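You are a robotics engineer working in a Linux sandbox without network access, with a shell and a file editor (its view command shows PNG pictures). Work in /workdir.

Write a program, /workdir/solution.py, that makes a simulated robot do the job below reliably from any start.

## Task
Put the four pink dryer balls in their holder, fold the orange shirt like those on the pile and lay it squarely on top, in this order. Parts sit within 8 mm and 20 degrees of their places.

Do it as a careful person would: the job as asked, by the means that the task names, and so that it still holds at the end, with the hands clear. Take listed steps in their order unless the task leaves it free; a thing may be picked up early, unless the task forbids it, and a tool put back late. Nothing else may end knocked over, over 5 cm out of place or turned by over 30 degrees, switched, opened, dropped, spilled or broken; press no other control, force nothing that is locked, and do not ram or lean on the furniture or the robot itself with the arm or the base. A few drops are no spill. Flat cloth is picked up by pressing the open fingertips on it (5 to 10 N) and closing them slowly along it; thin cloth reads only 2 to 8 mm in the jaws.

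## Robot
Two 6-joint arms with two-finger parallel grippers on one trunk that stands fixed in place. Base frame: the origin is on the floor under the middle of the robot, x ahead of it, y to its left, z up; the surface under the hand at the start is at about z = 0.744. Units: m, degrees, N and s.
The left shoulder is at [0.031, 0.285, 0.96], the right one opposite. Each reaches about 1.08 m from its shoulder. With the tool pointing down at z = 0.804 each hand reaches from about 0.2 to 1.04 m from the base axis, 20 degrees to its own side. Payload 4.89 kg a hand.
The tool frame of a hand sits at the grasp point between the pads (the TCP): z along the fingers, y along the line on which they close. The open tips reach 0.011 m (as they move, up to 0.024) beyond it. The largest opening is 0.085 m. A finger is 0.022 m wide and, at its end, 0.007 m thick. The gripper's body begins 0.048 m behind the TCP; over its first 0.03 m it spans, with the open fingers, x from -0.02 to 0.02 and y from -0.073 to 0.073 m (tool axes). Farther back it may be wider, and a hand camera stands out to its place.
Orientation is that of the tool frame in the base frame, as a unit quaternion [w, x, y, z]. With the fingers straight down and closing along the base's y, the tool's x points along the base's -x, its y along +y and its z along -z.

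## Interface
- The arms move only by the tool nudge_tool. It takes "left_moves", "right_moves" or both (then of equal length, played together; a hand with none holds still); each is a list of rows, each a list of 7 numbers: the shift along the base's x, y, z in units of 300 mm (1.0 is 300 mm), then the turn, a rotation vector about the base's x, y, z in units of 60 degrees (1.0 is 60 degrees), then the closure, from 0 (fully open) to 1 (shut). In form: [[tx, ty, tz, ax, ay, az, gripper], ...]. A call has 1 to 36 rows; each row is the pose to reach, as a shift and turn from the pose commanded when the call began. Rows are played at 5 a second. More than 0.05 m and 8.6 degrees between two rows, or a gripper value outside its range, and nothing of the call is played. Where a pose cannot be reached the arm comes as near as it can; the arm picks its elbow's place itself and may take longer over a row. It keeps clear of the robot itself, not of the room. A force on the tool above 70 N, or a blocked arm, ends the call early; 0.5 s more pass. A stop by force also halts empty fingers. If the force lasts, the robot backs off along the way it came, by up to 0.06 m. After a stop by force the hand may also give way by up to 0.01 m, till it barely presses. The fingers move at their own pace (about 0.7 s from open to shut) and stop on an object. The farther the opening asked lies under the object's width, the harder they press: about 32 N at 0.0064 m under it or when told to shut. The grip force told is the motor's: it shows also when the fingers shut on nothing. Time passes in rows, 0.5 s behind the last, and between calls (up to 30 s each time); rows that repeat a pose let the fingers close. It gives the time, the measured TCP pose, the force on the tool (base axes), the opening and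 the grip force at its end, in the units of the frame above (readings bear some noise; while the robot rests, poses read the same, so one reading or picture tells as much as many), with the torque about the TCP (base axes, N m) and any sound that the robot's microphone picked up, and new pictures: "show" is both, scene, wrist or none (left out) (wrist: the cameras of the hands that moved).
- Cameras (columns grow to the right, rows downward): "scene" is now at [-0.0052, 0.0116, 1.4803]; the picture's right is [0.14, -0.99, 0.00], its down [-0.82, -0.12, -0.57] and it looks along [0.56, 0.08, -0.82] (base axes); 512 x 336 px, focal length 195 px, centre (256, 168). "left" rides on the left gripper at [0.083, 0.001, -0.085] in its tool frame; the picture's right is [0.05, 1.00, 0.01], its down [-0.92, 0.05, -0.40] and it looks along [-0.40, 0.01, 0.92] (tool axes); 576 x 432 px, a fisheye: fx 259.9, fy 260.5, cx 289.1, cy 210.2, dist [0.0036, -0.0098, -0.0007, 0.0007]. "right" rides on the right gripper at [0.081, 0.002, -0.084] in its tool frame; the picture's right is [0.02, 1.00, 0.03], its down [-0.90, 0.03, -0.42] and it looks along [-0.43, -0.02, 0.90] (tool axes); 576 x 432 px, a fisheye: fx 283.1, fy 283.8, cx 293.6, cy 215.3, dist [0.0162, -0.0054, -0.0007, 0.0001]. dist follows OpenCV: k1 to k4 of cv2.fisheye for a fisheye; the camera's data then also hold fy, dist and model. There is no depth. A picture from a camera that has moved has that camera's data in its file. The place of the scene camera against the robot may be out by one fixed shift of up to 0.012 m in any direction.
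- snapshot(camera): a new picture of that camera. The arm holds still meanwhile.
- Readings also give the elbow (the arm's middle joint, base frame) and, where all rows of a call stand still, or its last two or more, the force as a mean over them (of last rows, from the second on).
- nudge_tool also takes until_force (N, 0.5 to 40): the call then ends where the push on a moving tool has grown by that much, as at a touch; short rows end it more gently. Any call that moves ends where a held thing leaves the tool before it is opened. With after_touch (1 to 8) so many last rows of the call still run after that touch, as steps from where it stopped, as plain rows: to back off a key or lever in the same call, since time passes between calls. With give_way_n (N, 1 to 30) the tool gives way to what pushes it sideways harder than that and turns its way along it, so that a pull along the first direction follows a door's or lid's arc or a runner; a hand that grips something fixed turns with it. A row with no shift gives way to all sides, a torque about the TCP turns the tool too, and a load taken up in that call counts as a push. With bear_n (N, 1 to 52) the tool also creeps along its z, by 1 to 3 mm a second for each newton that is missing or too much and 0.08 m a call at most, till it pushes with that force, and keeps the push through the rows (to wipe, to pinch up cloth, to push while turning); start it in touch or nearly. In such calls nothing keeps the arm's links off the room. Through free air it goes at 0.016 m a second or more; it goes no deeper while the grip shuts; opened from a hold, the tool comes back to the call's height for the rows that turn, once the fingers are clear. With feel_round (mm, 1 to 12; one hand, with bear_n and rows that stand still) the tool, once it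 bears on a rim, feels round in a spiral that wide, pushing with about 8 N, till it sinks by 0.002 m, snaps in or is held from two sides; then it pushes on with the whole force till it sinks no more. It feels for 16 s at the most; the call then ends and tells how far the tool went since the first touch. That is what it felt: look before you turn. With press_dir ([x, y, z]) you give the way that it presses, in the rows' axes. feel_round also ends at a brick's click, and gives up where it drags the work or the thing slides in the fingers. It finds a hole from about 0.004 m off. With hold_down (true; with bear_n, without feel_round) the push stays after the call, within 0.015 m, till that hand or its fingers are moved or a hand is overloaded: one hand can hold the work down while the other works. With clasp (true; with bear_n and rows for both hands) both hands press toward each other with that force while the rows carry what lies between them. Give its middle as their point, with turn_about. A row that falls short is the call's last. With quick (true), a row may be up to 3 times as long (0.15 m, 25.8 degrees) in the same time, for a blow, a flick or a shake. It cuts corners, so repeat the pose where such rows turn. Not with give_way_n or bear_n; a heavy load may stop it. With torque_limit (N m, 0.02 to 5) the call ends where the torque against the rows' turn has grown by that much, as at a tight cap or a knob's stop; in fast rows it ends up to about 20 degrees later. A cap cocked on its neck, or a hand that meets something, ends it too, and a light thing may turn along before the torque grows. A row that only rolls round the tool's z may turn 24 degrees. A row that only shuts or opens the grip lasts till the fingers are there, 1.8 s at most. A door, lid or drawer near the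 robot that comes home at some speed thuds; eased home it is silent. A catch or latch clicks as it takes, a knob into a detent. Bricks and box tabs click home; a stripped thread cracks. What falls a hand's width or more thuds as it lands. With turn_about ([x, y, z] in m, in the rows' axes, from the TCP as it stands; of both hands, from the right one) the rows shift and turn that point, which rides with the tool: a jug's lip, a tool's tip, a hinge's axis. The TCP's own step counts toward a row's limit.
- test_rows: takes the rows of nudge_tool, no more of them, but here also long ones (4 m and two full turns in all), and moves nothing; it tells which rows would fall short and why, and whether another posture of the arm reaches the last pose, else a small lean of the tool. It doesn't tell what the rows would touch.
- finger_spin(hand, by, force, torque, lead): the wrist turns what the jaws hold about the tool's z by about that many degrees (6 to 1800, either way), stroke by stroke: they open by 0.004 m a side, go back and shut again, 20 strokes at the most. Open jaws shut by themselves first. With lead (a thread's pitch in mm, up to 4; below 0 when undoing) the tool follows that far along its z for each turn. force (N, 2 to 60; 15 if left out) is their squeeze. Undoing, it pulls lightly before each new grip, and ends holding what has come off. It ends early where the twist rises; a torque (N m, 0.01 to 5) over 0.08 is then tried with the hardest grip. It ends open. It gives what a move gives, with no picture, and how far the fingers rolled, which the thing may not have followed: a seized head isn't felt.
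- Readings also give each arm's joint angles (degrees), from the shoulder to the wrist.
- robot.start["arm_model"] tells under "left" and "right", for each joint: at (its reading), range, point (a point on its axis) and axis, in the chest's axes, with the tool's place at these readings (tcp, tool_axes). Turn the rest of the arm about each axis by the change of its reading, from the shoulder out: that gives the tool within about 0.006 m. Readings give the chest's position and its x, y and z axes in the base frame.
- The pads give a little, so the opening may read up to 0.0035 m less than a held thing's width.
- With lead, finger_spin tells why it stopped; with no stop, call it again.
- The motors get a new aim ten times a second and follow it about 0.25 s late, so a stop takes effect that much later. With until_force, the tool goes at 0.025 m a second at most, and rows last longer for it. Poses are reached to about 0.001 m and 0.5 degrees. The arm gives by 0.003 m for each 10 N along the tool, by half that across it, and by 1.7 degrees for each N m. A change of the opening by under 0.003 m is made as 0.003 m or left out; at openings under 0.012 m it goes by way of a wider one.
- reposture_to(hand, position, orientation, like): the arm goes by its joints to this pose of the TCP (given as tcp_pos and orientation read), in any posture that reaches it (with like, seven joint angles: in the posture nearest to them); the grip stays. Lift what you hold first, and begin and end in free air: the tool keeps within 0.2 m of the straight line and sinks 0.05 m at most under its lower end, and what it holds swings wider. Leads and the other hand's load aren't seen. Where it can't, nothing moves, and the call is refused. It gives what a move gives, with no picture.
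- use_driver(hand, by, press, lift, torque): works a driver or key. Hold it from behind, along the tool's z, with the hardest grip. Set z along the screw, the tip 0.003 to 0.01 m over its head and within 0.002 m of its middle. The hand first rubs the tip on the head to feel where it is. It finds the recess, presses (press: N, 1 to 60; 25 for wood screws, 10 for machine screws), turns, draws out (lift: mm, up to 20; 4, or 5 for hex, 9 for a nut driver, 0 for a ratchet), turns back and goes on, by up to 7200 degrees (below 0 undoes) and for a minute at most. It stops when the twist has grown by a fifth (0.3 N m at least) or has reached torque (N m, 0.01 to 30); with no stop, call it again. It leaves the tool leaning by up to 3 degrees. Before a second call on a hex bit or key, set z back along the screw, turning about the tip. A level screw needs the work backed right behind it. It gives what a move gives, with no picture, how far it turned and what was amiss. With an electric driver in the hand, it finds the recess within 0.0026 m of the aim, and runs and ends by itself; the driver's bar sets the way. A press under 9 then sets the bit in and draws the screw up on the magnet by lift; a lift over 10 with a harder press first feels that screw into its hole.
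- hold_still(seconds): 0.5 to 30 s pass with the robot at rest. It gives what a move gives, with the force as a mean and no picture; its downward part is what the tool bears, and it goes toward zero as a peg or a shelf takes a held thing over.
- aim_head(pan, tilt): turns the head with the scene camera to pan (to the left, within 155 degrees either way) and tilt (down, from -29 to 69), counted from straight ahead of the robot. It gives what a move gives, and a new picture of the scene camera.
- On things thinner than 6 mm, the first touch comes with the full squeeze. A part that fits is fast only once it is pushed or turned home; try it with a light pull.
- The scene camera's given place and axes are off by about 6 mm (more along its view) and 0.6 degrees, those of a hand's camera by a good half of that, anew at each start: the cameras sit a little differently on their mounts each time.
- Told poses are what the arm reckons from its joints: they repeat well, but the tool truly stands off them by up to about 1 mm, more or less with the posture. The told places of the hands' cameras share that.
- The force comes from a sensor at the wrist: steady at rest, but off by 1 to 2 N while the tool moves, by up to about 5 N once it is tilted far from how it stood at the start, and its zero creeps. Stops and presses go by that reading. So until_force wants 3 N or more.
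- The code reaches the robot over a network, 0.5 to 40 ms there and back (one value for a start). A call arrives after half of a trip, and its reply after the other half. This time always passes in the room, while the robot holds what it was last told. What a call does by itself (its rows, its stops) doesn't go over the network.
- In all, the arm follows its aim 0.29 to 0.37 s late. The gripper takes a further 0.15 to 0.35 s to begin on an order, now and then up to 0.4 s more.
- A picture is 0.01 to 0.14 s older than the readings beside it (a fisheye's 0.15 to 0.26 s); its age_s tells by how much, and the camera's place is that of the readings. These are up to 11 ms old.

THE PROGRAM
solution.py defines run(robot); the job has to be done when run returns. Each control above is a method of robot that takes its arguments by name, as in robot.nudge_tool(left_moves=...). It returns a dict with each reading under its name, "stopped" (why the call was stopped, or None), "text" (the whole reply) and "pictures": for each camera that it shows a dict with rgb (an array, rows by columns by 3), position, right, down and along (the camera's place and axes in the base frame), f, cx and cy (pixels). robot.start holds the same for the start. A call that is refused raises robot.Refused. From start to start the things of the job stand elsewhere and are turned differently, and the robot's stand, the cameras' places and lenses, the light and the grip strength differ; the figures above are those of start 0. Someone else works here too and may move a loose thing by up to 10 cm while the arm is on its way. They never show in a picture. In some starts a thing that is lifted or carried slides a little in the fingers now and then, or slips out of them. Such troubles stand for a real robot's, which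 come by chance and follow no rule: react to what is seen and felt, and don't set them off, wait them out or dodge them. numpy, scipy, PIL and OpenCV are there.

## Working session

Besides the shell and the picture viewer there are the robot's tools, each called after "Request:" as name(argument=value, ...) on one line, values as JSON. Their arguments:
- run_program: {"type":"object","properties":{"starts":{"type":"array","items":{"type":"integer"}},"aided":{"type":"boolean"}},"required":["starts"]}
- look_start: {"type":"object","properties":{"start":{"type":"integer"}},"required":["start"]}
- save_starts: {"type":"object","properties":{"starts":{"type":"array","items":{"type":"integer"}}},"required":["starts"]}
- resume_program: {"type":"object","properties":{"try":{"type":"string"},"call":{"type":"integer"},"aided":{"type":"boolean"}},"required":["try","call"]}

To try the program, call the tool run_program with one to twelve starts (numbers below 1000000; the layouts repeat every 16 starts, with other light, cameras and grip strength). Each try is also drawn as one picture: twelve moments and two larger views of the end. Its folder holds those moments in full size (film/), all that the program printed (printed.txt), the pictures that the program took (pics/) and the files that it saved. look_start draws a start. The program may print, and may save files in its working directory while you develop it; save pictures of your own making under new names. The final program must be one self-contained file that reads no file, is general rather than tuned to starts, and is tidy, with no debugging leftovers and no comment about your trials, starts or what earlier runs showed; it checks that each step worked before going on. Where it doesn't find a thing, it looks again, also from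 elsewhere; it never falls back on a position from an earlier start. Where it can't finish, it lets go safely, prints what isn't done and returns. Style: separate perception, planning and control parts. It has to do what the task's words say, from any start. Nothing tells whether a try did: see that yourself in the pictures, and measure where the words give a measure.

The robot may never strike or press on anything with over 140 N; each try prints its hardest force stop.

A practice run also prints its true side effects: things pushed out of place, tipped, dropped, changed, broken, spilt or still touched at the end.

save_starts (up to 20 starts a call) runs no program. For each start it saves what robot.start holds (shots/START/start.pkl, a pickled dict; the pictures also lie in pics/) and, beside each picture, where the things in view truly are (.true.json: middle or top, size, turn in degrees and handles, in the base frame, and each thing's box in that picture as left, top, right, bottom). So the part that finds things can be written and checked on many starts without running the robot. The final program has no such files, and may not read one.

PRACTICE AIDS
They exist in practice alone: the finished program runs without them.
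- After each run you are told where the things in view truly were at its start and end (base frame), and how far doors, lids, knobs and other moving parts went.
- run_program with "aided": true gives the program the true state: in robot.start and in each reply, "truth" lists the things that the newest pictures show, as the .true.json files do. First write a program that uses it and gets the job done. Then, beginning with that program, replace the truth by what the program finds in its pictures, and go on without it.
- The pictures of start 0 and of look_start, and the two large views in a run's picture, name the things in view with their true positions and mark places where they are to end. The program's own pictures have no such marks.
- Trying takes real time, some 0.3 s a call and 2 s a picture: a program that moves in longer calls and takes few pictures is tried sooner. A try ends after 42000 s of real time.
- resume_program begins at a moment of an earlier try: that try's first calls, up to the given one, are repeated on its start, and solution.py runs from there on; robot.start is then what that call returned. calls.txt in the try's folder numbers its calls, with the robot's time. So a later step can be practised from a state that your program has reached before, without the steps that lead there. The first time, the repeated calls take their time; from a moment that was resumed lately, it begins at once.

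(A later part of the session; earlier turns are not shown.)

```bash
cd /workdir/dev && cat src/22_plan_shirt.py
```

```text
def leaned(hand, tips, rot, gap=0.0):
    """A pose with the fingertips at `tips`, swung outward from `rot` no more than reaching needs."""
    axis = at(-left_of(heading(outward_yaw(hand, tips))), 0)
    homeward = at(unit(ARM_BASE[hand][:2] - tips[:2]), 0)
    for short in np.arange(0, 0.3, 0.02):
        for angle in range(0, int(np.interp(tips[2] - NOMINAL_TABLE_Z, (0.01, 0.25), (41, 101))), 5):
            pose = tips_pose(tips + short * homeward, turn(axis, angle) @ rot, gap)
            if reaches(hand, *pose[:2], 0.02):
                return pose
    return tips_pose(tips, rot, gap)


def tips_pose(tips, rot, gap):
    """The pose that has the lowest edge of the fingertips at the height of `tips`."""
    return Pose(tips + FINGER_WIDTH / 2 * abs(rot[2, 0]) * UP - tip_reach(gap) * rot[:, 2], rot, gap)


def level_jaws(hand, tips, yaw, gap):
    """A pose whose jaws close level, as nearly across `yaw` as reaching allows."""
    outward = outward_yaw(hand, tips)
    for share in (0.0, 0.25, 0.5, 0.75, 1.0):
        for lean in range(0, 41, 5):
            pose = tips_pose(tips, tool_axes(yaw + share * wrap(outward - yaw), lean), gap)
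            if reaches(hand, *pose[:2]):
                return pose
    return pose


def edge_axes(inward, tilt, camera_side):
    """Jaws one over the other, for an edge: the tips swing toward the yaw `inward` by `tilt`.

    The camera is to the left (`camera_side` 1) or to the right (-1) of that way.
    """
    return tool_axes(inward - 90 * camera_side, 0.0, tilt * camera_side)


def lower_tip_pose(tip, rot, gap):
    """The pose that has the outer edge of the lower fingertip at `tip`."""
    return tips_pose(tip + (gap / 2 + FINGER_THICKNESS) * np.sign(rot[2, 1]) * rot[:, 1], rot, gap)


def nearest_yaw(hand, place, yaw, swing=0.0):
    """Of the two yaws that close the jaws along the same line, the easier one to `swing` from."""
    best = outward_yaw(hand, place) - np.clip(swing / 2, -68, 68)
    return best + wrap(yaw - best, 180)


def nearer_hand(*places):
    return min(HANDS, key=lambda hand: max(distance(ARM_BASE[hand][:2], place[:2]) for place in places))


def reach_cost(hand, places, height=0.0):
    """Zero where a hand works at ease at a height over the table; steep where it cannot."""
    radius = np.linalg.norm(places - ARM_BASE[hand][:2], axis=-1)
    limit = np.interp(height, (0.0, 0.4, 0.6, 0.82), (1.04, 1.03, 0.98, 0.85))
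    return (np.maximum(radius - limit + 0.17, 0) + 20 * np.maximum(radius - limit, 0)
            + 5 * np.maximum(0.38 - radius, 0))


def crowding_cost(free, wanted):
    """Grows as cloth comes nearer than `wanted` to other things or to the table's edges."""
    return np.maximum(wanted - free, 0) + 60 * np.maximum(0.015 - free, 0)


def table_places(table, step=0.02):
    deep, aside = np.meshgrid(np.arange(0.02, table.DEPTH, step), np.arange(0.05, 1.1, step))
    return table.corner + deep.reshape(-1, 1) * table.inward + aside.reshape(-1, 1) * table.rightward


def covering(outline):
    """Places along an outline and inside it, dense enough to miss no obstacle."""
    inner = [place for place in Grid((0.0, 0.0), 0.5, 0.1).places().reshape(-1, 2)
             if cv2.pointPolygonTest(outline.astype(np.float32), tuple(place), True) > 0.02]
    return np.vstack([along([*outline, outline[0]], 0.06), inner])


Trail = namedtuple("Trail", "cost holder start end")


def plan_trail(table, room, holder, length=0.42):
    """A stroke that trails the hanging shirt's tip out on the table, toward the free hand."""
    options = []
    starts = table_places(table)
    for swing in (0, -20, 20):
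        way = SIDE[holder] * heading(table.yaw + 90 + swing)
        track = starts[:, None] + np.linspace(0, length, 7)[:, None] * way
        cost = (crowding_cost(np.minimum(room(track), table.margin(track)).min(1) - 0.11, 0.08)
                + reach_cost(holder, starts, 0.82) + reach_cost(holder, track[:, -1], 0.5)
                + 2 * reach_cost(OTHER[holder], track[:, 2]) + 0.05 * np.abs(track[:, 1, 1]) + abs(swing) / 2000)
        options.append(Trail(cost.min(), holder, *track[cost.argmin(), [0, -1]]))
    return min(options, key=lambda option: option.cost)


def plan_frame(table, room, lying, swept, wrists, grips):
    """The best axes for the shirt on the table, with its hem away from the robot.

    In those axes the outline `lying` has to be on the table, `swept` clear of other things and
    `wrists` clear of the wall; `grips` are the left hand's (u, v, height), which the right hand mirrors.
    """
    origins, options = table_places(table), []
    for swing in range(-40, 57, 6):
        frame = Frame(origins[:, None], table.yaw + swing)
        cost = (crowding_cost(room(frame.to_base(covering(swept))).min(1), 0.05)
                + 0.7 * np.maximum(0.01 - table.margin(frame.to_base(swept)), 0).sum(1)
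                + crowding_cost(table.margin(frame.to_base(lying)).min(1), 0.04)
                + 3 * crowding_cost(table.DEPTH - table.depth_of(frame.to_base(wrists)).max(1), 0.1)
                + 0.05 * np.abs(origins[:, 1]) + abs(frame.yaw) / 1500)
        for hand in HANDS:
            for u, v, height in grips:
                cost += reach_cost(hand, frame.to_base([SIDE[hand] * u, v])[:, 0], height)
        options += [(cost[index], Frame(origins[index], frame.yaw)) for index in np.argsort(cost)[:40]]

    def crossing(frame):
        return max(clash(*(arm_spheres(hand, leaned(hand, at(frame.to_base([SIDE[hand] * u, v]), table.z + height),
                                                    tool_axes(frame.yaw))) for hand in HANDS))
                   for u, v, height in grips if u > 0.1)

    return cheapest(options, lambda frame: 40 * crossing(frame))[1]


def plan_cuff_frame(table, room):
    """Where the shirt is laid while it is held by both cuffs."""
    return plan_frame(table, room, mirrored([(0.25, 0), (0.14, 0.21)]),
                      mirrored([(0.43, -0.03), (0.43, 0.16), (0.2, 0.34)]), mirrored([(0.38, 0.3)]),
                      [(0.38, 0, 0), (0.38, 0.3, 0.33), (0.11, 0.18, 0)])


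def plan_fold_frame(table, room):
    """Where the shirt is spread out and folded."""
    return plan_frame(table, room, mirrored([(0.06, -0.2), (0.16, -0.16), (0.27, -0.05), (0.27, 0.0), (0.14, 0.21)]),
                      mirrored([(0.24, -0.28), (0.39, -0.1), (0.39, 0.02), (0.2, 0.22)]), mirrored([(0.27, 0.17)]),
                      [(0.11, 0.185, 0), (0.105, -0.33, 0.49), (0.16, -0.22, 0), (0.36, -0.02, 0), (0.06, 0.17, 0)])


# How a trailing sleeve is spread: its final bearing from the armpit and the cuff's outward turn.
Spreading = namedtuple("Spreading", "bearing swing")
FROM_OVER, FROM_UNDER = Spreading(-10, 10), Spreading(-17, 220)


def spreading_path(hand, frame, cuff, yaw, table, way):
    """(place, height, swing) that take a cuff, pinched at `yaw`, out to where the sleeve lies at ease."""
    side = SIDE[hand]
    start = frame.to_local(cuff) * [side, 1] - ARMPIT
    length = distance(CUFF, ARMPIT) - 0.03
    if table.margin(cuff) < 0.035:
        length = np.clip(np.linalg.norm(start) - 0.03, 0.13, length)

    def place(share, reach):
        bearing = yaw_of(start) + share * (way.bearing - yaw_of(start))
        return frame.to_base((ARMPIT + reach * length * heading(bearing)) * [side, 1])

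    free = 152 + side * wrap(yaw - outward_yaw(hand, cuff)) + side * (
        outward_yaw(hand, cuff) - outward_yaw(hand, place(1, 1)))
    swing = -side * min(way.swing * (yaw_of(start) < -50), free)
    steps = ((0.25, 0.75, 0.08), (0.8, 0.68, 0.1), (1.0, 0.9, 0.04), (1.0, 1.0, 0.012), (1.0, 0.98, 0.003))
    return [(place(share, reach), height, swing * share) for share, reach, height in steps]


def turning_path(start, end, floor):
    """(place, height) of the arc that folds cloth over, halfway between two places."""
    middle, radius = (start + end) / 2, distance(start, end) / 2
    return [(middle + out * (start - middle), floor + up * radius)
            for out, up in ((0.94, 0.33), (0.3, 0.84), (-0.33, 0.87), (-0.82, 0.48), (-1.0, 0.05))]


# A sleeve is taken across the back to v = ACROSS_V, and then turned toward the hem about a crease
# that is given by a point and its normal.
ACROSS_V = -0.045
SLEEVE_CREASE = np.array([-0.053, -0.009]), heading(37)
SLEEVE_TURN = 68


def side_fold_path(frame, sleeve_end, half, pinch):
    """(place, height, swing) that fold a side over at `half` from the middle and lay its sleeve along it."""
    local = frame.to_local(sleeve_end)
    mirror = np.array([np.sign(local[0]), 1])
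    start = local * mirror - [pinch / 2, 0]
    straight = ARMPIT + distance(start, ARMPIT) * unit(CUFF - ARMPIT)
    across = np.array([2 * half - straight[0], ACROSS_V])
    steps = [(*step, 0.0) for step in turning_path(start, across, 0.008)]
    point, normal = SLEEVE_CREASE
    beyond = (point - across) @ normal
    if beyond > 0.035:
        steps += [(*step, -SLEEVE_TURN * share * mirror[0]) for step, share
                  in zip(turning_path(across, across + 2 * beyond * normal, 0.012), (0.1, 0.4, 0.7, 0.95, 1.0))]
    return [(frame.to_base(place * mirror), height, swing) for place, height, swing in steps]


class Grip(namedtuple("Grip", "place depth inward camera_side slew", defaults=(0.0,))):
    """A hold `depth` inside an edge of the shirt, in its axes; the fingers point `slew` off `inward`."""

    def tip(self, frame, z, short=0.0):
        """Where the fingertips are on their way in, `short` of the grip's depth."""
        way = heading(frame.yaw + self.inward + 0.7 * self.slew) / heading(0.7 * self.slew)[0]
        return at(frame.to_base(self.place) - short * (1 + abs(self.slew) / 300) * way, z)

    def axes(self, frame, tilt, droop):
        """The tool's axes, with the cloth sloping down from the fingers by `droop`."""
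        return (turn(at(-frame.axes[0], 0), droop)
                @ edge_axes(frame.yaw + self.inward + self.slew, tilt, self.camera_side))


def grip_pose(hand, grip, frame, z, gap, ground, tilt, roll=None):
    """The pose for a grip, as near to `tilt` as the arm allows.

    `roll` turns the jaws about the fingers, as far as the wrist lets it; it is given as the
    angle and the wrist's roll to be expected there.
    """
    tip = grip.tip(frame, z)

    def pose(option):
        rot = grip.axes(frame, *option)
        if roll:
            rot = rot @ turn(UP, roll[0])
            wrist = roll[1] + wrap(posture(hand, *tips_pose(tip, rot, gap)[:2]).roll - roll[1])
            rot = rot @ turn(UP, np.clip(wrist, -160, 160) - wrist)
        return lower_tip_pose(tip, rot, gap) if gap else tips_pose(tip, rot, gap)

    options = [(angle, droop) for angle in range(tilt, 27, -4) for droop in range(0, 51, 5)]
    options.sort(key=lambda option: tilt - option[0] + 0.8 * option[1])
    return easiest(hand, map(pose, options), ground)


SHOULDER_DEPTH, SIDE_DEPTH, COLLAR_DEPTH = 0.02, 0.03, 0.048


def side_grips(hand, place, slews):
    return [Grip(np.array(place), SIDE_DEPTH, -90 * SIDE[hand], -SIDE[hand], slew * SIDE[hand]) for slew in slews]


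def awkwardness(*angles):
    """What it costs, beside a strain, to be off the best angles by so much."""
    return np.sum(np.square(angles)) / 1200 ** 2


def gripping_cost(hand, grip, frame, z, ground):
    pose = grip_pose(hand, grip, frame, z, 0.024, ground, 48)
    droop, tilt = np.degrees(np.arcsin(np.abs(pose.rot[2, :2])))
    return strain(hand, pose, ground) + awkwardness(2.5 * (48 - tilt), 2.5 * droop, grip.slew)


HalfFold = namedtuple("HalfFold", "grip rot path")
SHOULDER_SPREAD = 0.007


def plan_half_fold(hand, frame, u, start, end, z, ground):
    """A grip on a shoulder and the poses that turn it over, from v = `start` to v = `end`."""
    side = SIDE[hand]

    def middle_roll(camera_side):
        rot = edge_axes(frame.yaw - 90 * side, 48, camera_side) @ turn(UP, -90 * side)
        return posture(hand, at(frame.to_base([u, 0]), z + 0.15), rot).roll

    camera_side = min((1, -1), key=lambda option: abs(middle_roll(option)) - 10 * side * option)
    slew = min(side_grips(hand, (u, end), range(0, 61, 10)),
               key=lambda grip: gripping_cost(hand, grip, frame, z + 0.02, ground)).slew

    def pose(share, rise, angle, tilt, gap=0.0):
        place = np.array([u + side * SHOULDER_SPREAD * min(2 * share, 1), start + share * (end - start)])
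        grip = Grip(place, SHOULDER_DEPTH, -90 * side, camera_side, share * slew)
        return grip_pose(hand, grip, frame, z + rise * (end - start), gap, ground, tilt,
                         roll=(-side * angle, middle_roll(camera_side) + side * (90 - angle)))

    steps = ((0.03, 0.14, 15, 40), (0.2, 0.34, 50, 44), (0.47, 0.45, 90, 48), (0.75, 0.4, 130, 48),
             (0.93, 0.21, 165, 48), (1.0, 0.085, 180, 48))
    return HalfFold(Grip(np.array([u, start]), SHOULDER_DEPTH, -90 * side, camera_side), pose(0, 0, 0, 36, 0.014).rot,
                    [pose(*step) for step in steps])


# How the held edge of a packet goes from hanging to lying: the shares of the packet's length
# by which it is back and up, and the best tilt and droop of the fingers there.
Stage = namedtuple("Stage", "back rise angles")
HANGING, SLOPING, LYING = Stage(1.0, 1.0, (40, 30)), Stage(0.25, 0.47, (50, 20)), Stage(0.0, 0.05, (50, 0))
PACKET_HEIGHT = 0.035
SLEW_DRIFT = 0.014  # how far a packet hangs away from a hand whose fingers are fully slewed

Carry = namedtuple("Carry", "grips rots rising crossing laying leaving")


def holding_pose(grip, packet, z, stage, angles):
    """The pose of a hand that holds a packet at a stage of laying it on a surface at height z."""
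    frame, length = Frame(packet.centre, packet.yaw), grip.place[1] + packet.size[0] / 2
    tip = grip._replace(place=grip.place - [0, stage.back * length]).tip(frame, z + stage.rise * length)
    return lower_tip_pose(tip, grip.axes(frame, *angles), 0.008)._replace(gap=0.0)


def leaving_poses(grip, packet, z, rot):
    """The poses in which a hand opens and draws away from a packet that it has laid down."""
    steps = ((0.012, 0.007), (grip.depth + 0.012, 0.016), (grip.depth + 0.016, 0.07))
    return [lower_tip_pose(grip.tip(Frame(packet.centre, packet.yaw), z + rise, short), rot, 0.036)
            for short, rise in steps]


def holding_choices(hand, grip, packet, z, stage, ground, bias=0):
    """(cost, tilt and droop, the arm's spheres) for the ways in which a hand can hold the packet."""
    def below(places, radii):
        on_packet = (stage is LYING) & (box_distance(packet, places) < radii - 0.01)
        return np.maximum(ground(places, radii), on_packet * (z + PACKET_HEIGHT))

    found = []
    for angles in product(range(0, 61, 10), range(-40, 61, 10)):
        poses = [holding_pose(grip, packet, z, stage, angles)]
        if stage is LYING:
            poses += leaving_poses(grip, packet, z, poses[0].rot)[1:]
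        cost = max(strain(hand, pose, below) for pose in poses)
        if cost < BEARABLE_STRAIN:
            found.append((cost + awkwardness(*np.subtract(angles, stage.angles) - bias), angles,
                          np.vstack([arm_spheres(hand, pose) for pose in poses])))
    return found


def best_together(choices):
    """The cost and the angles of the best choice for each hand, with the arms clear of each other."""
    cost, best = cheapest(((sum(choice[0] for choice in pair), pair) for pair in product(*choices)),
                          lambda pair: clash(*(choice[2] for choice in pair)))
    return cost, best and [choice[1] for choice in best]


def grip_pairs(places, packet, z, target, target_z, ground):
    """Grips on both sides of the packet, those first that are easiest to take and to lay on the target."""
    def options(hand):
        return [(grip, gripping_cost(hand, grip, Frame(packet.centre, packet.yaw), z, ground),
                 holding_choices(hand, grip, target, target_z, LYING, ground))
                for grip in side_grips(hand, places[hand], range(-60, 61, 20))]

    pairs = []
    for pair in product(*map(options, HANDS)):
        grips, costs, choices = zip(*pair)
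        pairs.append((sum(costs) + best_together(choices)[0], dict(zip(HANDS, grips))))
    return [grips for cost, grips in sorted(pairs, key=lambda pair: pair[0]) if cost < 2 * BEARABLE_STRAIN]


def plan_carry(grips, packet, z, target, target_z, ground):
    """Poses that lift the packet till it hangs and lay it on the target; None if the arms cannot."""
    def box(share):
        return Box(packet.centre + share * (target.centre - packet.centre), packet.size,
                   packet.yaw + share * wrap(target.yaw - packet.yaw))

    def poses(share, level, stage, angles):
        return {hand: holding_pose(grips[hand], box(share), level, stage, pair) for hand, pair in zip(grips, angles)}

    high, stations = max(z, target_z) + 0.025, (0.0, 0.45, 0.7, 0.85, 1.0)
    steps = [(0.0, z, SLOPING), *((share, high, HANGING) for share in stations),
             *((1.0, target_z, stage) for stage in (HANGING, SLOPING, LYING))]
    keys, biases = [], np.zeros((len(grips), 2))
    for share, level, stage in reversed(steps):
        keys.insert(0, best_together([holding_choices(hand, grips[hand], box(share), level, stage, ground, bias)
                                      for hand, bias in zip(grips, biases)])[1])
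        if keys[0] is None:
            return None
        biases = np.subtract(keys[0], stage.angles) / 2
    shares = (1 - np.cos(np.linspace(0, np.pi, int(distance(packet.centre, target.centre) / 0.018) + 6))) / 2
    crossing = [poses(share, high, HANGING, interp1d(stations, keys[1:-3], axis=0)(share)) for share in shares[1:]]
    solved = [poses(*step, angles) for step, angles in zip(steps, keys)]
    rising, laying = solved[:2], solved[-3:]
    leaving = in_step({hand: leaving_poses(grips[hand], target, target_z, laying[-1][hand].rot) for hand in grips})
    taking = {hand: grip_pose(hand, grip, Frame(packet.centre, packet.yaw), z, 0.024, ground, 48)
              for hand, grip in grips.items()}
    between = [{hand: halfway(a[hand], b[hand]) for hand in grips} for a, b in zip(solved, solved[1:])]
    if any(joint_strain(step, ground) > BEARABLE_STRAIN for step in (taking, *solved, *between, *crossing, *leaving)):
        return None
    return Carry(grips, {hand: pose.rot for hand, pose in taking.items()}, rising, crossing, laying, leaving)


def plan_side_carry(places, packet, z, target, target_z, ground):
    """The best carry with one hand at each of two places; None if there is none."""
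    for grips in grip_pairs(places, packet, z, target, target_z, ground)[:12]:
        drift = SLEW_DRIFT * sum(SIDE[hand] * (grip.slew / 60) ** 2 for hand, grip in grips.items())
        aim = target._replace(centre=Frame(target.centre, target.yaw).to_base([drift, 0]))
        carry = plan_carry(grips, packet, z, aim, target_z, ground)
        if carry is not None:
            return carry
    return None


def parted(poses, by):
    """Poses with each hand's fingertips moved so far from the middle between them."""
    tips = {hand: (pose.pos + tip_reach(pose.gap) * pose.rot[:, 2])[:2] for hand, pose in poses.items()}
    middle = np.mean(list(tips.values()), axis=0)
    return {hand: pose._replace(pos=pose.pos + by * at(unit(tips[hand] - middle), 0)) for hand, pose in poses.items()}


def collar_grip(hand, packet, target, depth=COLLAR_DEPTH):
    """A grip on the middle of the collar's edge, with the wrist far from its limits."""
    def roll(side):
        return max(abs(posture(hand, at(box.centre, NOMINAL_TABLE_Z), edge_axes(box.yaw + 180, 50, side)).roll)
                   for box in (packet, target))
    return Grip(np.array([0.0, packet.size[0] / 2 - depth]), depth, 180.0, min((1, -1), key=roll))


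def stopovers(table, room, ground, packet, target, hand):
    """Free places on the table from which `hand` alone can take the packet by its collar, the best first."""
    places = table_places(table, 0.05)
    places = places[(room(places) > 0.17) & (table.margin(places) > 0.13)]
    for place in sorted(places, key=lambda place: distance(place, packet.centre)):
        box = Box(place, packet.size, packet.yaw + wrap(target.yaw - packet.yaw) / 2)
        grip = collar_grip(hand, box, target, -0.03)
        lift = grip_pose(hand, grip, Frame(place, box.yaw), table.z, FULL_GAP, ground, 48)
        if strain(hand, lift, ground) == 0 and abs(lift.rot[2, 1]) > 0.73:
            yield box


# Where a packet is thickest, in its own axes.
PATS = np.vstack([mirrored([(0.045, 0.015), (0.052, -0.04), (0.018, -0.042)]), [(0.0, -0.015)]])


def plan_centring_stroke(packet, pile):
    """A stroke on the packet's leading side that draws it sideways to the pile's middle; None if it is there."""
    frame = Frame(pile.centre, pile.yaw)
    u, v = frame.to_local(packet.centre)
    if abs(u) < 0.009:
        return None
    reach = np.array([0.04, 0.04 + min(1.4 * abs(u) + 0.004, 0.03)])
    return frame.to_base(np.c_[u - np.sign(u) * reach, [v - 0.01] * 2])
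```

```bash
cd /workdir/dev && cat src/45_shirt.py src/50_run.py
```

```text
class ClothHandling:
    """Pinching, carrying, releasing and looking at the shirt on the table."""

    def __init__(self, rig, scene):
        self.rig, self.scene = rig, scene
        self.yaws = {}

    def move(self, *legs):
        self._check_arrival(self.rig.move(*legs))

    def travel(self, poses, *then):
        """Take some hands to poses while an idle one waits on its own side."""
        idle = {hand: self.aside(hand) for hand in HANDS if not self.holds(hand)}
        self._check_arrival(self.rig.travel({**idle, **poses}, self.scene.clear_z, *then))

    def _check_arrival(self, arrived):
        if not arrived:
            self.rig.back_off()
            raise Setback("an arm was held up")

    def aside(self, hand):
        return Pose(np.array([0.42, 0.58 * SIDE[hand], self.scene.z + 0.3]), tool_axes(0), FULL_GAP)

    def holds(self, hand):
        return self.rig.aim[hand].gap == 0 and self.rig.gap(hand) > 0.0012

    def check_hold(self, *hands):
        if not all(self.holds(hand) for hand in hands):
            raise Setback("the shirt is not in the fingers")

    def view(self, centre, height, slant=0.22):
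        """Look down on a place with the nearer hand."""
        hand = nearer_hand(centre)
        yaw = self.scene.table.yaw / 2 if height > 0.38 else None
        self.travel({hand: viewpoint(hand, at(centre, self.scene.z), height, yaw, slant, 9)._replace(gap=FULL_GAP)},
                    pause(2))
        return self.rig.look(hand)

    def outline(self, view, centre, level):
        shape = Silhouette(view, self.scene.table, centre, self.scene.z + level)
        if shape.area < 0.002:
            raise Setback("the shirt is not where it was expected")
        self.scene.heap = shape.places.mean(0)
        return shape

    def silhouette(self, centre, height=0.46, level=0.004):
        return self.outline(self.view(centre, height), centre, level)

    def packet(self, near, level=0.0):
        """The folded shirt's silhouette and rectangle, where it lies about as the box `near`."""
        shape = self.outline(self.view(near.centre, level + 0.29, 0.05), near.centre, level + 0.014)
        return shape, shape.rectangle(near.yaw)

    def look_at_pile(self):
        scene = self.scene
        for height in (0.33, 0.45, 0.3, 0.36, 0.27):
            pile = find_top_shirt(self.view(scene.pile.centre, height, 0.05), scene.table, scene.pile.centre)
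            if pile is not None:
                shift, scene.pile = distance(pile.centre, scene.pile.centre), pile
                if shift < 0.03:
                    return pile
        raise Stuck("the top shirt of the pile is not to be seen")

    def pinch(self, spots, gap=0.04):
        """Press the open fingertips on the cloth and shut them along it.

        A spot is a place, a yaw and, if the hand is to turn far afterwards, that swing.
        """
        z = self.scene.z
        rots = {hand: level_jaws(hand, at(spot[0], z), nearest_yaw(hand, *spot), gap).rot
                for hand, spot in spots.items()}

        def poses(hands, height, opening):
            return {hand: tips_pose(at(spots[hand][0], z + height), rots[hand], opening) for hand in hands}

        self.yaws.update({hand: yaw_of(rot[:, 1]) - 90 for hand, rot in rots.items()})
        self.travel(poses(spots, 0.04, gap), Leg(poses(spots, 0.0005, gap), 0.07), pause(1),
                    Leg(poses(spots, 0.001, 0.0), rows=3))
        empty = [hand for hand in spots if not self.holds(hand)]
        if empty:
            self.move(Leg(poses(empty, 0.025, 0.0), SLOW), Leg({hand: Pose(gap=gap + 0.02) for hand in empty}),
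                      Leg(poses(empty, -0.0005, gap + 0.02), 0.05), pause(1), Leg(poses(empty, 0.0, 0.0), rows=6))
        self.check_hold(*spots)

    def scoop(self, grips, frame, rots, gaps):
        """Work one fingertip of each hand under an edge, up to its grip, while the jaws close in steps."""
        def poses(share, height, gap):
            return {hand: lower_tip_pose(grip.tip(frame, self.scene.z + height, share * (grip.depth + 0.008)),
                                         rots[hand], gap) for hand, grip in grips.items()}

        self.travel(poses(1, 0.04, gaps[0]), Leg(poses(1, 0.0, gaps[0]), 0.07))
        for share, gap in zip(np.linspace(1, 0, len(gaps))[1:], gaps[1:]):
            self.move(Leg({hand: Pose(gap=gap) for hand in grips}), Leg(poses(share, 0.0, gap), 0.05))
        self.move(Leg({hand: Pose(gap=0.0) for hand in grips}))
        self.check_hold(*grips)

    def press(self, strokes, yaw, gap, level):
        """Bring the fingertips down to a level at the start of each stroke and draw them to its end."""
        hand, z = nearer_hand(*strokes[0]), self.scene.z + level
        rot = level_jaws(hand, at(strokes[0][0], z), nearest_yaw(hand, strokes[0][0], yaw), gap).rot
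        legs = []
        for start, end in strokes:
            above, down, across, away = ({hand: tips_pose(at(place, z + height), rot, gap)} for place, height
                                         in ((start, 0.048), (start, 0.0), (end, 0.0), (end, 0.048)))
            legs += [Leg(above), Leg(down, 0.08), pause(1), Leg(across, 0.04, eased=True), Leg(away, 0.12)]
        self.travel(legs[0].poses, *legs[1:])

    def held(self, hand, place, height, swing=0.0):
        """The pose that brings what a hand pinches over a place, turned by `swing`."""
        return leaned(hand, at(place, self.scene.z + height), tool_axes(self.yaws[hand] + swing))

    def release(self, hands, gap=0.04, rows=1):
        aim = self.rig.aim
        opened = {hand: Pose(aim[hand].pos + (tip_reach(0) - tip_reach(gap)) * aim[hand].rot[:, 2], gap=gap)
                  for hand in hands}
        self.move(Leg(opened, rows=rows), pause(1),
                  Leg({hand: Pose(aim[hand].pos - 0.04 * aim[hand].rot[:, 2] + 0.02 * UP) for hand in hands}))

    def put_down(self):
        """Let go of the shirt, low over the open part of the table, and draw the hands back."""
        rig, scene = self.rig, self.scene
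        for hand in sorted(HANDS, key=lambda hand: (self.holds(hand), rig.tips(hand)[2])):
            if self.holds(hand) and not self.holds(OTHER[hand]) and rig.tips(hand)[2] > scene.z + 0.05:
                spot = plan_fold_frame(scene.table, scene.room).origin
                low = level_jaws(hand, at(spot, scene.z + 0.06), outward_yaw(hand, spot), 0.0)
                rig.travel({OTHER[hand]: self.aside(OTHER[hand])}, scene.clear_z)
                rig.travel({hand: low}, np.clip(rig.aim[hand].pos[2], scene.z + 0.35, scene.z + 0.55))
            here = rig.aim[hand]
            rig.move(Leg({hand: Pose(gap=max(here.gap, 0.04))}), pause(1),
                     Leg({hand: Pose(here.pos + 0.04 * UP - 0.06 * here.rot[:, 2])}, SLOW))


class Unfolding(ClothHandling):
    """Turns the shirt, however it lies, into one that lies flat on its front with its sleeves spread."""

    CUFF_TO_CUFF = 0.76
    hold_bearing, began_at_hem = 0.0, False

    def run(self):
        """Returns the silhouette and the axes of the flat shirt."""
        goal = plan_fold_frame(self.scene.table, self.scene.room)
        shape = self._find_shirt()
        hem = find_hem(shape, goal.yaw)
        self.began_at_hem = not self.began_at_hem and hem_lies_free(shape, hem, self.scene.room)
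        if not self.began_at_hem:
            self._take_body(shape)
            shape, hem = self._lay_by_cuffs("left", 0.6)
        for _ in range(3):
            shape, frame = self._spread_sleeves(*self._lay_by_hem(shape, hem, goal))
            if not shows_front(self.view(frame.to_base([0, -0.14]), 0.19, 0.05), self.scene.table, frame):
                return shape, frame
            cuffs = {hand: find_cuff(shape, frame, -SIDE[hand]) for hand in HANDS}
            hand = "left" if reach_cost("left", cuffs["left"][0]) < 0.17 else "right"
            self.pinch({hand: cuffs[hand]}, 0.06)
            shape, hem = self._lay_by_cuffs(hand, 0.8)
        raise Setback("the shirt does not come to lie on its front")

    def _find_shirt(self):
        scene = self.scene
        for lookout in range(len(scene.LOOKOUTS) + 2):
            shape = Silhouette(self.view(scene.heap, 0.42), scene.table, scene.heap, scene.z + 0.004)
            if shape.area > 0.012:
                shift, scene.heap = distance(scene.heap, shape.places.mean(0)), shape.places.mean(0)
                if shift < 0.08:
                    return shape
            else:
                sightings = (find_heap(view, scene.WORKSPACE, scene.z) for view in scene.overview(lookout))
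                scene.heap = next((place for place in sightings if place is not None), scene.heap)
        raise Stuck("the orange shirt is not to be seen on the table")

    def _take_body(self, shape):
        """Get the shirt's body into the left hand, by another part of it each time."""
        scene = self.scene
        if reach_cost("left", scene.heap) > 0.1:
            self._take_body_with("right", shape)
            self._hang(Trail(0.0, "right", plan_fold_frame(scene.table, scene.room).origin, None), 0.6)
            self.put_down()
            shape = self._find_shirt()
        self._take_body_with("left", shape)

    def _take_body_with(self, hand, shape):
        self.hold_bearing += 137.5
        spot = find_body_hold(shape, self.scene.room, self.hold_bearing)
        heights = (0.009, 0.003) if spot is None else (0.028,) if shape.area < 0.06 else ()
        if any(self._grab_heap(hand, height) for height in heights):
            return
        if spot is None:
            raise Setback("the shirt was not caught")
        self.pinch({hand: (spot, outward_yaw(hand, spot))})

    def _grab_heap(self, hand, height):
        """Take hold of the top of the crumpled shirt, after a last look from close by."""
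        scene = self.scene
        for _ in range(4):
            spot, ground = scene.heap, scene.ground(scene.heap, 0.04)
            low = level_jaws(hand, at(spot, ground + height), outward_yaw(hand, spot), 0.05)
            self.travel({hand: Pose(low.pos - 0.13 * low.rot[:, 2], low.rot, FULL_GAP)}, pause(2))
            self.outline(self.rig.look(hand), spot, ground - scene.z + 0.03)
            if distance(spot, scene.heap) < 0.035:
                break
        self.move(Leg({hand: low._replace(pos=low.pos + 0.06 * UP)}), Leg({hand: low}, SLOW),
                  Leg({hand: Pose(gap=0.0)}))
        return self.holds(hand)

    def _take_cuffs(self, holder, first_height):
        """Get one cuff into each hand: the lowest point of a hanging shirt is a cuff."""
        scene = self.scene
        trail = plan_trail(scene.table, scene.room, holder)
        self.rig.face(at(trail.start, scene.z + 0.2))
        for height in (first_height, 0.8, 0.8):
            self._hang(trail, height)
            length = hanging_length(self.rig.look("scene"), at(trail.start, scene.z + height), scene.z)
            if length > 0.62:
                return self._take_lowest_point(trail, self.CUFF_TO_CUFF, OTHER[holder])
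            self._take_lowest_point(trail, length, holder)
        raise Setback("no cuff came to hang lowest")

    def _hang(self, trail, height):
        """Lift the shirt over the start of the trail, straight up at first where other things are near."""
        holder, here = trail.holder, self.rig.aim[trail.holder].pos[:2]
        self.yaws[holder] = outward_yaw(holder, trail.start)
        first = here if self.scene.room(here) < 0.06 else (here + trail.start) / 2
        self.move(Leg({holder: self.held(holder, first, 0.38), OTHER[holder]: self.aside(OTHER[holder])}, BRISK),
                  Leg({holder: self.held(holder, trail.start, height - 0.08)}, BRISK),
                  Leg({holder: self.held(holder, trail.start, height)}), pause(2))
        self.scene.heap = trail.start
        self.check_hold(holder)

    def _take_lowest_point(self, trail, length, taker):
        """Trail the hanging shirt's tip out on the table and pinch it with `taker`."""
        scene, holder = self.scene, trail.holder
        if taker == holder:
            low = self.held(holder, trail.end, 0.07)
        else:
            low = self.held(holder, 0.85 * trail.end + 0.15 * trail.start, length - 0.24)
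        self.move(Leg({holder: self.held(holder, trail.start, max(length, 0.2) + 0.02)}, BRISK),
                  Leg({holder: low}, 0.35, eased=True))
        self.check_hold(holder)
        if taker == holder:
            self.release([holder], 0.07)
        spot = 0.8 * trail.start + 0.2 * trail.end
        watch = viewpoint(taker, at(spot if taker == holder else trail.start, scene.z), 0.27, scene.table.yaw)
        self.move(Leg({taker: watch._replace(gap=FULL_GAP)}, BRISK), pause(1))
        shape = self.outline(self.rig.look(taker), spot, 0.006)
        self.pinch({taker: shape.far_end(trail.end + 0.6 * unit(trail.end - trail.start))}, 0.06)

    def _pair(self, frame):
        """A function that gives both hands' poses for what they hold, at (u, v) and its mirror."""
        swing = wrap(frame.yaw + 90 - yaw_of(self.rig.tips("left") - self.rig.tips("right")))
        return lambda u, v, height: {hand: self.held(hand, frame.to_base([SIDE[hand] * u, v]), height, swing)
                                     for hand in HANDS}

    def _lay_by_cuffs(self, holder, first_height):
        """Stretch the shirt between its cuffs and draw it onto the table, so that its hem lies free."""
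        rig, scene = self.rig, self.scene
        self._take_cuffs(holder, first_height)
        frame = plan_cuff_frame(scene.table, scene.room)
        both = self._pair(frame)
        raised = {hand: Pose(at(pose.pos, max(pose.pos[2], scene.z + 0.2))) for hand, pose in rig.aim.items()}
        self.move(Leg(raised, 0.3), Leg(both(0.31, 0.2, 0.31), 0.3))
        rig.move(Leg(both(0.39, 0.2, 0.31), 0.025), until_force=3)
        self.check_hold(*HANDS)
        half = distance(rig.tips("left"), rig.tips("right")) / 2 - 0.008
        self.move(Leg(both(half, 0.3, 0.26)), pause(2), Leg(both(half, 0.07, 0.04)), Leg(both(half, 0, 0.012), 0.15))
        self.release(HANDS)
        shape = self.silhouette(frame.to_base([0, 0.1]), 0.4)
        hem = find_hem(shape, frame.yaw)
        if not hem_lies_free(shape, hem, scene.room):
            raise Setback("the hem does not lie free")
        return shape, hem

    def _lay_by_hem(self, shape, hem, goal):
        """Hang the shirt from the corners of its hem and draw it out on the table, collar first."""
        corners = {hand: find_hem_corner(shape, hem, SIDE[hand], 0.012) for hand in HANDS}
        self.pinch({hand: (corners[hand], hem.yaw) for hand in HANDS}, 0.03)
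        half = distance(*corners.values()) / 2 - 0.005
        here, there = self._pair(Frame(hem.origin, hem.yaw)), self._pair(goal)
        self.move(Leg(here(half, 0.17, 0.1)), Leg(here(half, 0.14, 0.42), 0.3), Leg(there(half, -0.1, 0.52)),
                  Leg(there(half, -0.33, 0.49)), pause(2))
        self.check_hold(*HANDS)
        descent = ((-0.33, 0.44), (-0.28, 0.375), (-0.14, 0.32), (0.12, 0.045))
        self.move(*[Leg(there(half, v, height)) for v, height in descent],
                  Leg(there(half, 0.175, 0.012), 0.15), Leg(there(half, 0.185, 0.002), SLOW))
        self.release(HANDS, 0.03, 3)
        return self._flat_shirt(goal.to_base([0, -0.04]), goal.yaw)

    def _flat_shirt(self, centre, yaw, least_scale=0.93):
        shape = self.silhouette(centre)
        frame = find_body(shape, yaw)
        if frame is None or frame.scale < least_scale:
            raise Setback("the shirt does not lie flat")
        return shape, frame

    def _spread_sleeves(self, shape, frame):
        """Lay both sleeves out to the sides, and stroke out a pleat that this leaves across the back."""
        full_scale = frame.scale
        for _ in range(3):
            cuffs = {hand: find_cuff(shape, frame, SIDE[hand])
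                     for hand in HANDS if not sleeve_spread(shape, frame, SIDE[hand])}
            if not cuffs or any(distance(frame.to_local(place), (0, 0.1)) < 0.285 for place, _ in cuffs.values()):
                break
            self._swing_out(shape, frame, cuffs)
            shape, frame = self._flat_shirt(frame.to_base([0, -0.02]), frame.yaw, 0.78)
        pleat = (full_scale - frame.scale) * (HEM_CORNER[1] - NECK_POINT[1])
        if pleat > 0.01:
            yoke = frame.to_base([0, NECK_POINT[1] + 0.04])
            self.press([(yoke, yoke - pleat * heading(frame.yaw))], frame.yaw, 0.07, 0.0005)
            shape, frame = self._flat_shirt(frame.to_base([0, -0.02]), frame.yaw)
        if min(np.abs(list(shape.span(frame, -0.12, 0.04).values()))) < 0.28:
            raise Setback("the sleeves do not lie spread")
        return shape, frame

    def _swing_out(self, shape, frame, cuffs):
        ways = {hand: FROM_UNDER if sleeve_turned_under(shape, frame, SIDE[hand]) else FROM_OVER for hand in cuffs}
        self.pinch({hand: (*cuffs[hand], -SIDE[hand] * ways[hand].swing) for hand in cuffs})
        paths = {hand: [self.held(hand, *step) for step in spreading_path(
            hand, frame, cuffs[hand][0], self.yaws[hand], self.scene.table, ways[hand])] for hand in cuffs}
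        self.move(*[Leg(poses, 0.18) for poses in in_step(paths)])
        self.release(cuffs, 0.04, 3)


class Folding(ClothHandling):
    """Folds the flat shirt: both sides with their sleeves onto its back, then the collar to the hem."""

    SLEEVE_PINCH = 0.04
    BULGE = 0.011
    HEM_TUCK = 0.052

    def run(self, shape, frame):
        """Returns the silhouette and the rectangle of the folded shirt, its yaw toward its collar."""
        half = self.scene.pile.size.mean() / 2 - self.BULGE
        ends = [find_sleeve_end(shape, frame, SIDE[hand]) for hand in HANDS]
        frame, bottom = Frame(frame.origin, frame.yaw), frame.scale * HEM_CORNER[1]
        for end in ends:
            self._fold_side(frame, end, half)
        shape = self.silhouette(frame.origin, 0.36, 0.01)
        for widest in (half + 0.014, half + 0.018):
            wide = [hand for hand, u in shape.span(frame, bottom - 0.04, bottom + 0.06).items() if abs(u) > widest]
            for hand in wide:
                self._fold_hem_corner(frame, shape.span(frame, bottom - 0.045, bottom - 0.025)[hand], bottom - 0.035)
            if wide:
                shape = self.silhouette(frame.origin, 0.36, 0.01)
            strip = shape.rectangle(frame.yaw)
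            frame, bottom = Frame(strip.centre, strip.yaw), strip.size[0] / 2
        self._fold_in_half(shape, frame, bottom)
        return self.packet(Box(frame.to_base([0, bottom / 2]), None, frame.yaw))

    def _fold_side(self, frame, sleeve_end, half):
        """Take the end of a sleeve to its mirror image, so that the side follows, and then toward the hem."""
        path = side_fold_path(frame, sleeve_end, half, self.SLEEVE_PINCH)
        hand = nearer_hand(sleeve_end, *(step[0] for step in path))
        self.pinch({hand: (sleeve_end, frame.yaw)}, self.SLEEVE_PINCH)
        self.move(*[Leg({hand: self.held(hand, *step)}, 0.2) for step in path[:5]], pause(1),
                  *[Leg({hand: self.held(hand, *step)}, 0.2) for step in path[5:]])
        self.check_hold(hand)
        self.release([hand], 0.035)

    def _fold_hem_corner(self, frame, edge, v):
        """Turn in a corner of the hem that has not followed its side."""
        side = np.sign(edge)
        corner = frame.to_base([edge - side * 0.01, v])
        hand = nearer_hand(corner)
        self.pinch({hand: (corner, frame.yaw)}, 0.03)
        self.rig.move(*[Leg({hand: self.held(hand, frame.to_base([side * u, v]), height)}, SLOW)
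                        for u, height in ((0.09, 0.02), (self.HEM_TUCK + 0.015, 0.024), (self.HEM_TUCK, 0.01))])
        self.release([hand], 0.02)

    def _fold_in_half(self, shape, frame, bottom):
        """Take both shoulders from the sides and turn them over onto the hem."""
        scene, aim = self.scene, self.rig.aim
        start, end = 0.03 - bottom, bottom - 0.032
        edges = shape.span(frame, start - 0.01, start + 0.01)
        plans = {hand: plan_half_fold(hand, frame, edges[hand] - SIDE[hand] * SHOULDER_DEPTH, start, end,
                                      scene.z, scene.ground) for hand in HANDS}
        self.scoop({hand: plans[hand].grip for hand in HANDS}, frame, {hand: plans[hand].rot for hand in HANDS},
                   (0.045, 0.028, 0.014))
        self.move(*[Leg(poses, 0.2) for poses in in_step({hand: plans[hand].path for hand in HANDS})])
        self.move(Leg({hand: Pose(gap=0.025) for hand in HANDS}),
                  Leg({hand: Pose(aim[hand].pos - 0.05 * aim[hand].rot[:, 2]) for hand in HANDS}, SLOW))


class Stacking(ClothHandling):
    """Lays the folded shirt on the pile. It hangs from its open end on the way, which keeps it folded."""

    SIDE_YIELD, COLLAR_YIELD = 0.006, 0.023

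    def run(self, shape, packet):
        """Returns the silhouette and the rectangle of the shirt as it then lies on the pile."""
        scene = self.scene
        pile, level = self.look_at_pile(), scene.z + PILE_HEIGHT
        v = packet.size[0] / 2 - 0.04
        edges = shape.span(Frame(packet.centre, packet.yaw), v - 0.01, v + 0.01)
        places = {hand: (edges[hand] - SIDE[hand] * SIDE_DEPTH, v) for hand in HANDS}
        carry = plan_side_carry(places, packet, scene.z, advanced(pile, self.SIDE_YIELD), level, scene.ground)
        if carry is None:
            hand = nearer_hand(pile.centre)
            packet = self._hand_over(places, packet, hand)
            carry = plan_carry({hand: collar_grip(hand, packet, pile)}, packet, scene.z,
                               advanced(pile, self.COLLAR_YIELD), level, scene.ground)
        if carry is None:
            raise Setback("the arms find no way to the pile")
        self._carry(carry, packet)
        self._pat_flat(self._centre(pile))
        return self.packet(pile, PILE_HEIGHT)

    def _hand_over(self, places, packet, hand):
        """Lay the packet where the one hand that reaches the pile can take it."""
        scene = self.scene
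        for box in islice(stopovers(scene.table, scene.room, scene.ground, packet, scene.pile, hand), 6):
            carry = plan_side_carry(places, packet, scene.z, box, scene.z, scene.ground)
            if carry is not None:
                self._carry(carry, packet)
                return self.packet(box)[1]
        return packet

    def _carry(self, carry, packet):
        self.scoop(carry.grips, Frame(packet.centre, packet.yaw), carry.rots, (0.08, 0.06, 0.042, 0.024))
        self.move(*[Leg(poses, SLOW) for poses in carry.rising])
        slack = self._pull_taut(carry.rising[-1]) if len(carry.grips) > 1 else 0.0
        self.check_hold(*carry.grips)
        crossing, laying, (opened, withdrawn, raised) = ([parted(poses, slack) for poses in steps]
                                                         for steps in (carry.crossing, carry.laying, carry.leaving))
        self.move(*[Leg(poses) for poses in crossing], pause(1))
        self.check_hold(*carry.grips)
        self.move(*[Leg(poses, 0.08) for poses in laying])
        self.move(Leg(opened, 0.03), pause(1), Leg(withdrawn, 0.06), Leg(raised, 0.15))

    def _pull_taut(self, poses):
        """Move both hands apart till the cloth between them draws. Returns the slack that each took up."""
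        self.rig.move(Leg(parted(poses, 0.011), 0.006), until_force=3)
        return np.mean([distance(self.rig.aim[hand].pos, pose.pos) for hand, pose in poses.items()]) - 0.003

    def _centre(self, pile):
        """Stroke the shirt to the middle of the pile. Returns its rectangle."""
        packet = self.packet(pile, PILE_HEIGHT)[1]
        for _ in range(2):
            stroke = plan_centring_stroke(packet, pile)
            if stroke is None:
                break
            self.press([stroke], pile.yaw + 90, 0.07, PILE_HEIGHT + 0.01)
            packet = self.packet(pile, PILE_HEIGHT)[1]
        return packet

    def _pat_flat(self, packet):
        places = Frame(packet.centre, packet.yaw).to_base(PATS)
        self.press(list(zip(places, places)), packet.yaw + 90, 0.03, PILE_HEIGHT + 0.013)


def fold_and_stack(rig, scene):
    """Fold the shirt and lay it on the pile, beginning again till it lies there neatly."""
    unfolding, folding, stacking = (step(rig, scene) for step in (Unfolding, Folding, Stacking))
    stacking.look_at_pile()
    while True:
        try:
            shape, packet = folding.run(*unfolding.run())
            flaw = fold_flaw(shape, packet, scene.pile)
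            if flaw is None or rig.time > PATIENCE:
                spare = 0.007 if rig.time < 0.6 * PATIENCE else 0.0
                flaw = stack_flaw(*stacking.run(shape, packet), scene.pile, spare)
        except Setback as setback:
            flaw = str(setback)
        if flaw is None:
            return
        if rig.time > PATIENCE:
            raise Stuck(flaw)
        print(f"Beginning again with the shirt: {flaw}.")
        unfolding.put_down()


def run(robot):
    rig = Rig(robot)
    scene = Scene(rig)
    undone = ["the balls are not all in their holder", "the shirt does not lie neatly folded on the pile"]
    try:
        scene.survey()
        BallStowing(rig, scene).run()
        del undone[0]
        fold_and_stack(rig, scene)
        undone = ["a ball has left the holder"]
        BallStowing(rig, scene).run()
        print("Done: the balls are in their holder and the folded shirt lies on the pile.")
    except (Stuck, robot.Refused) as reason:
        BallStowing(rig, scene).put_down()
        ClothHandling(rig, scene).put_down()
        print(f"Not done: {' and '.join(undone)} ({reason}).")
```

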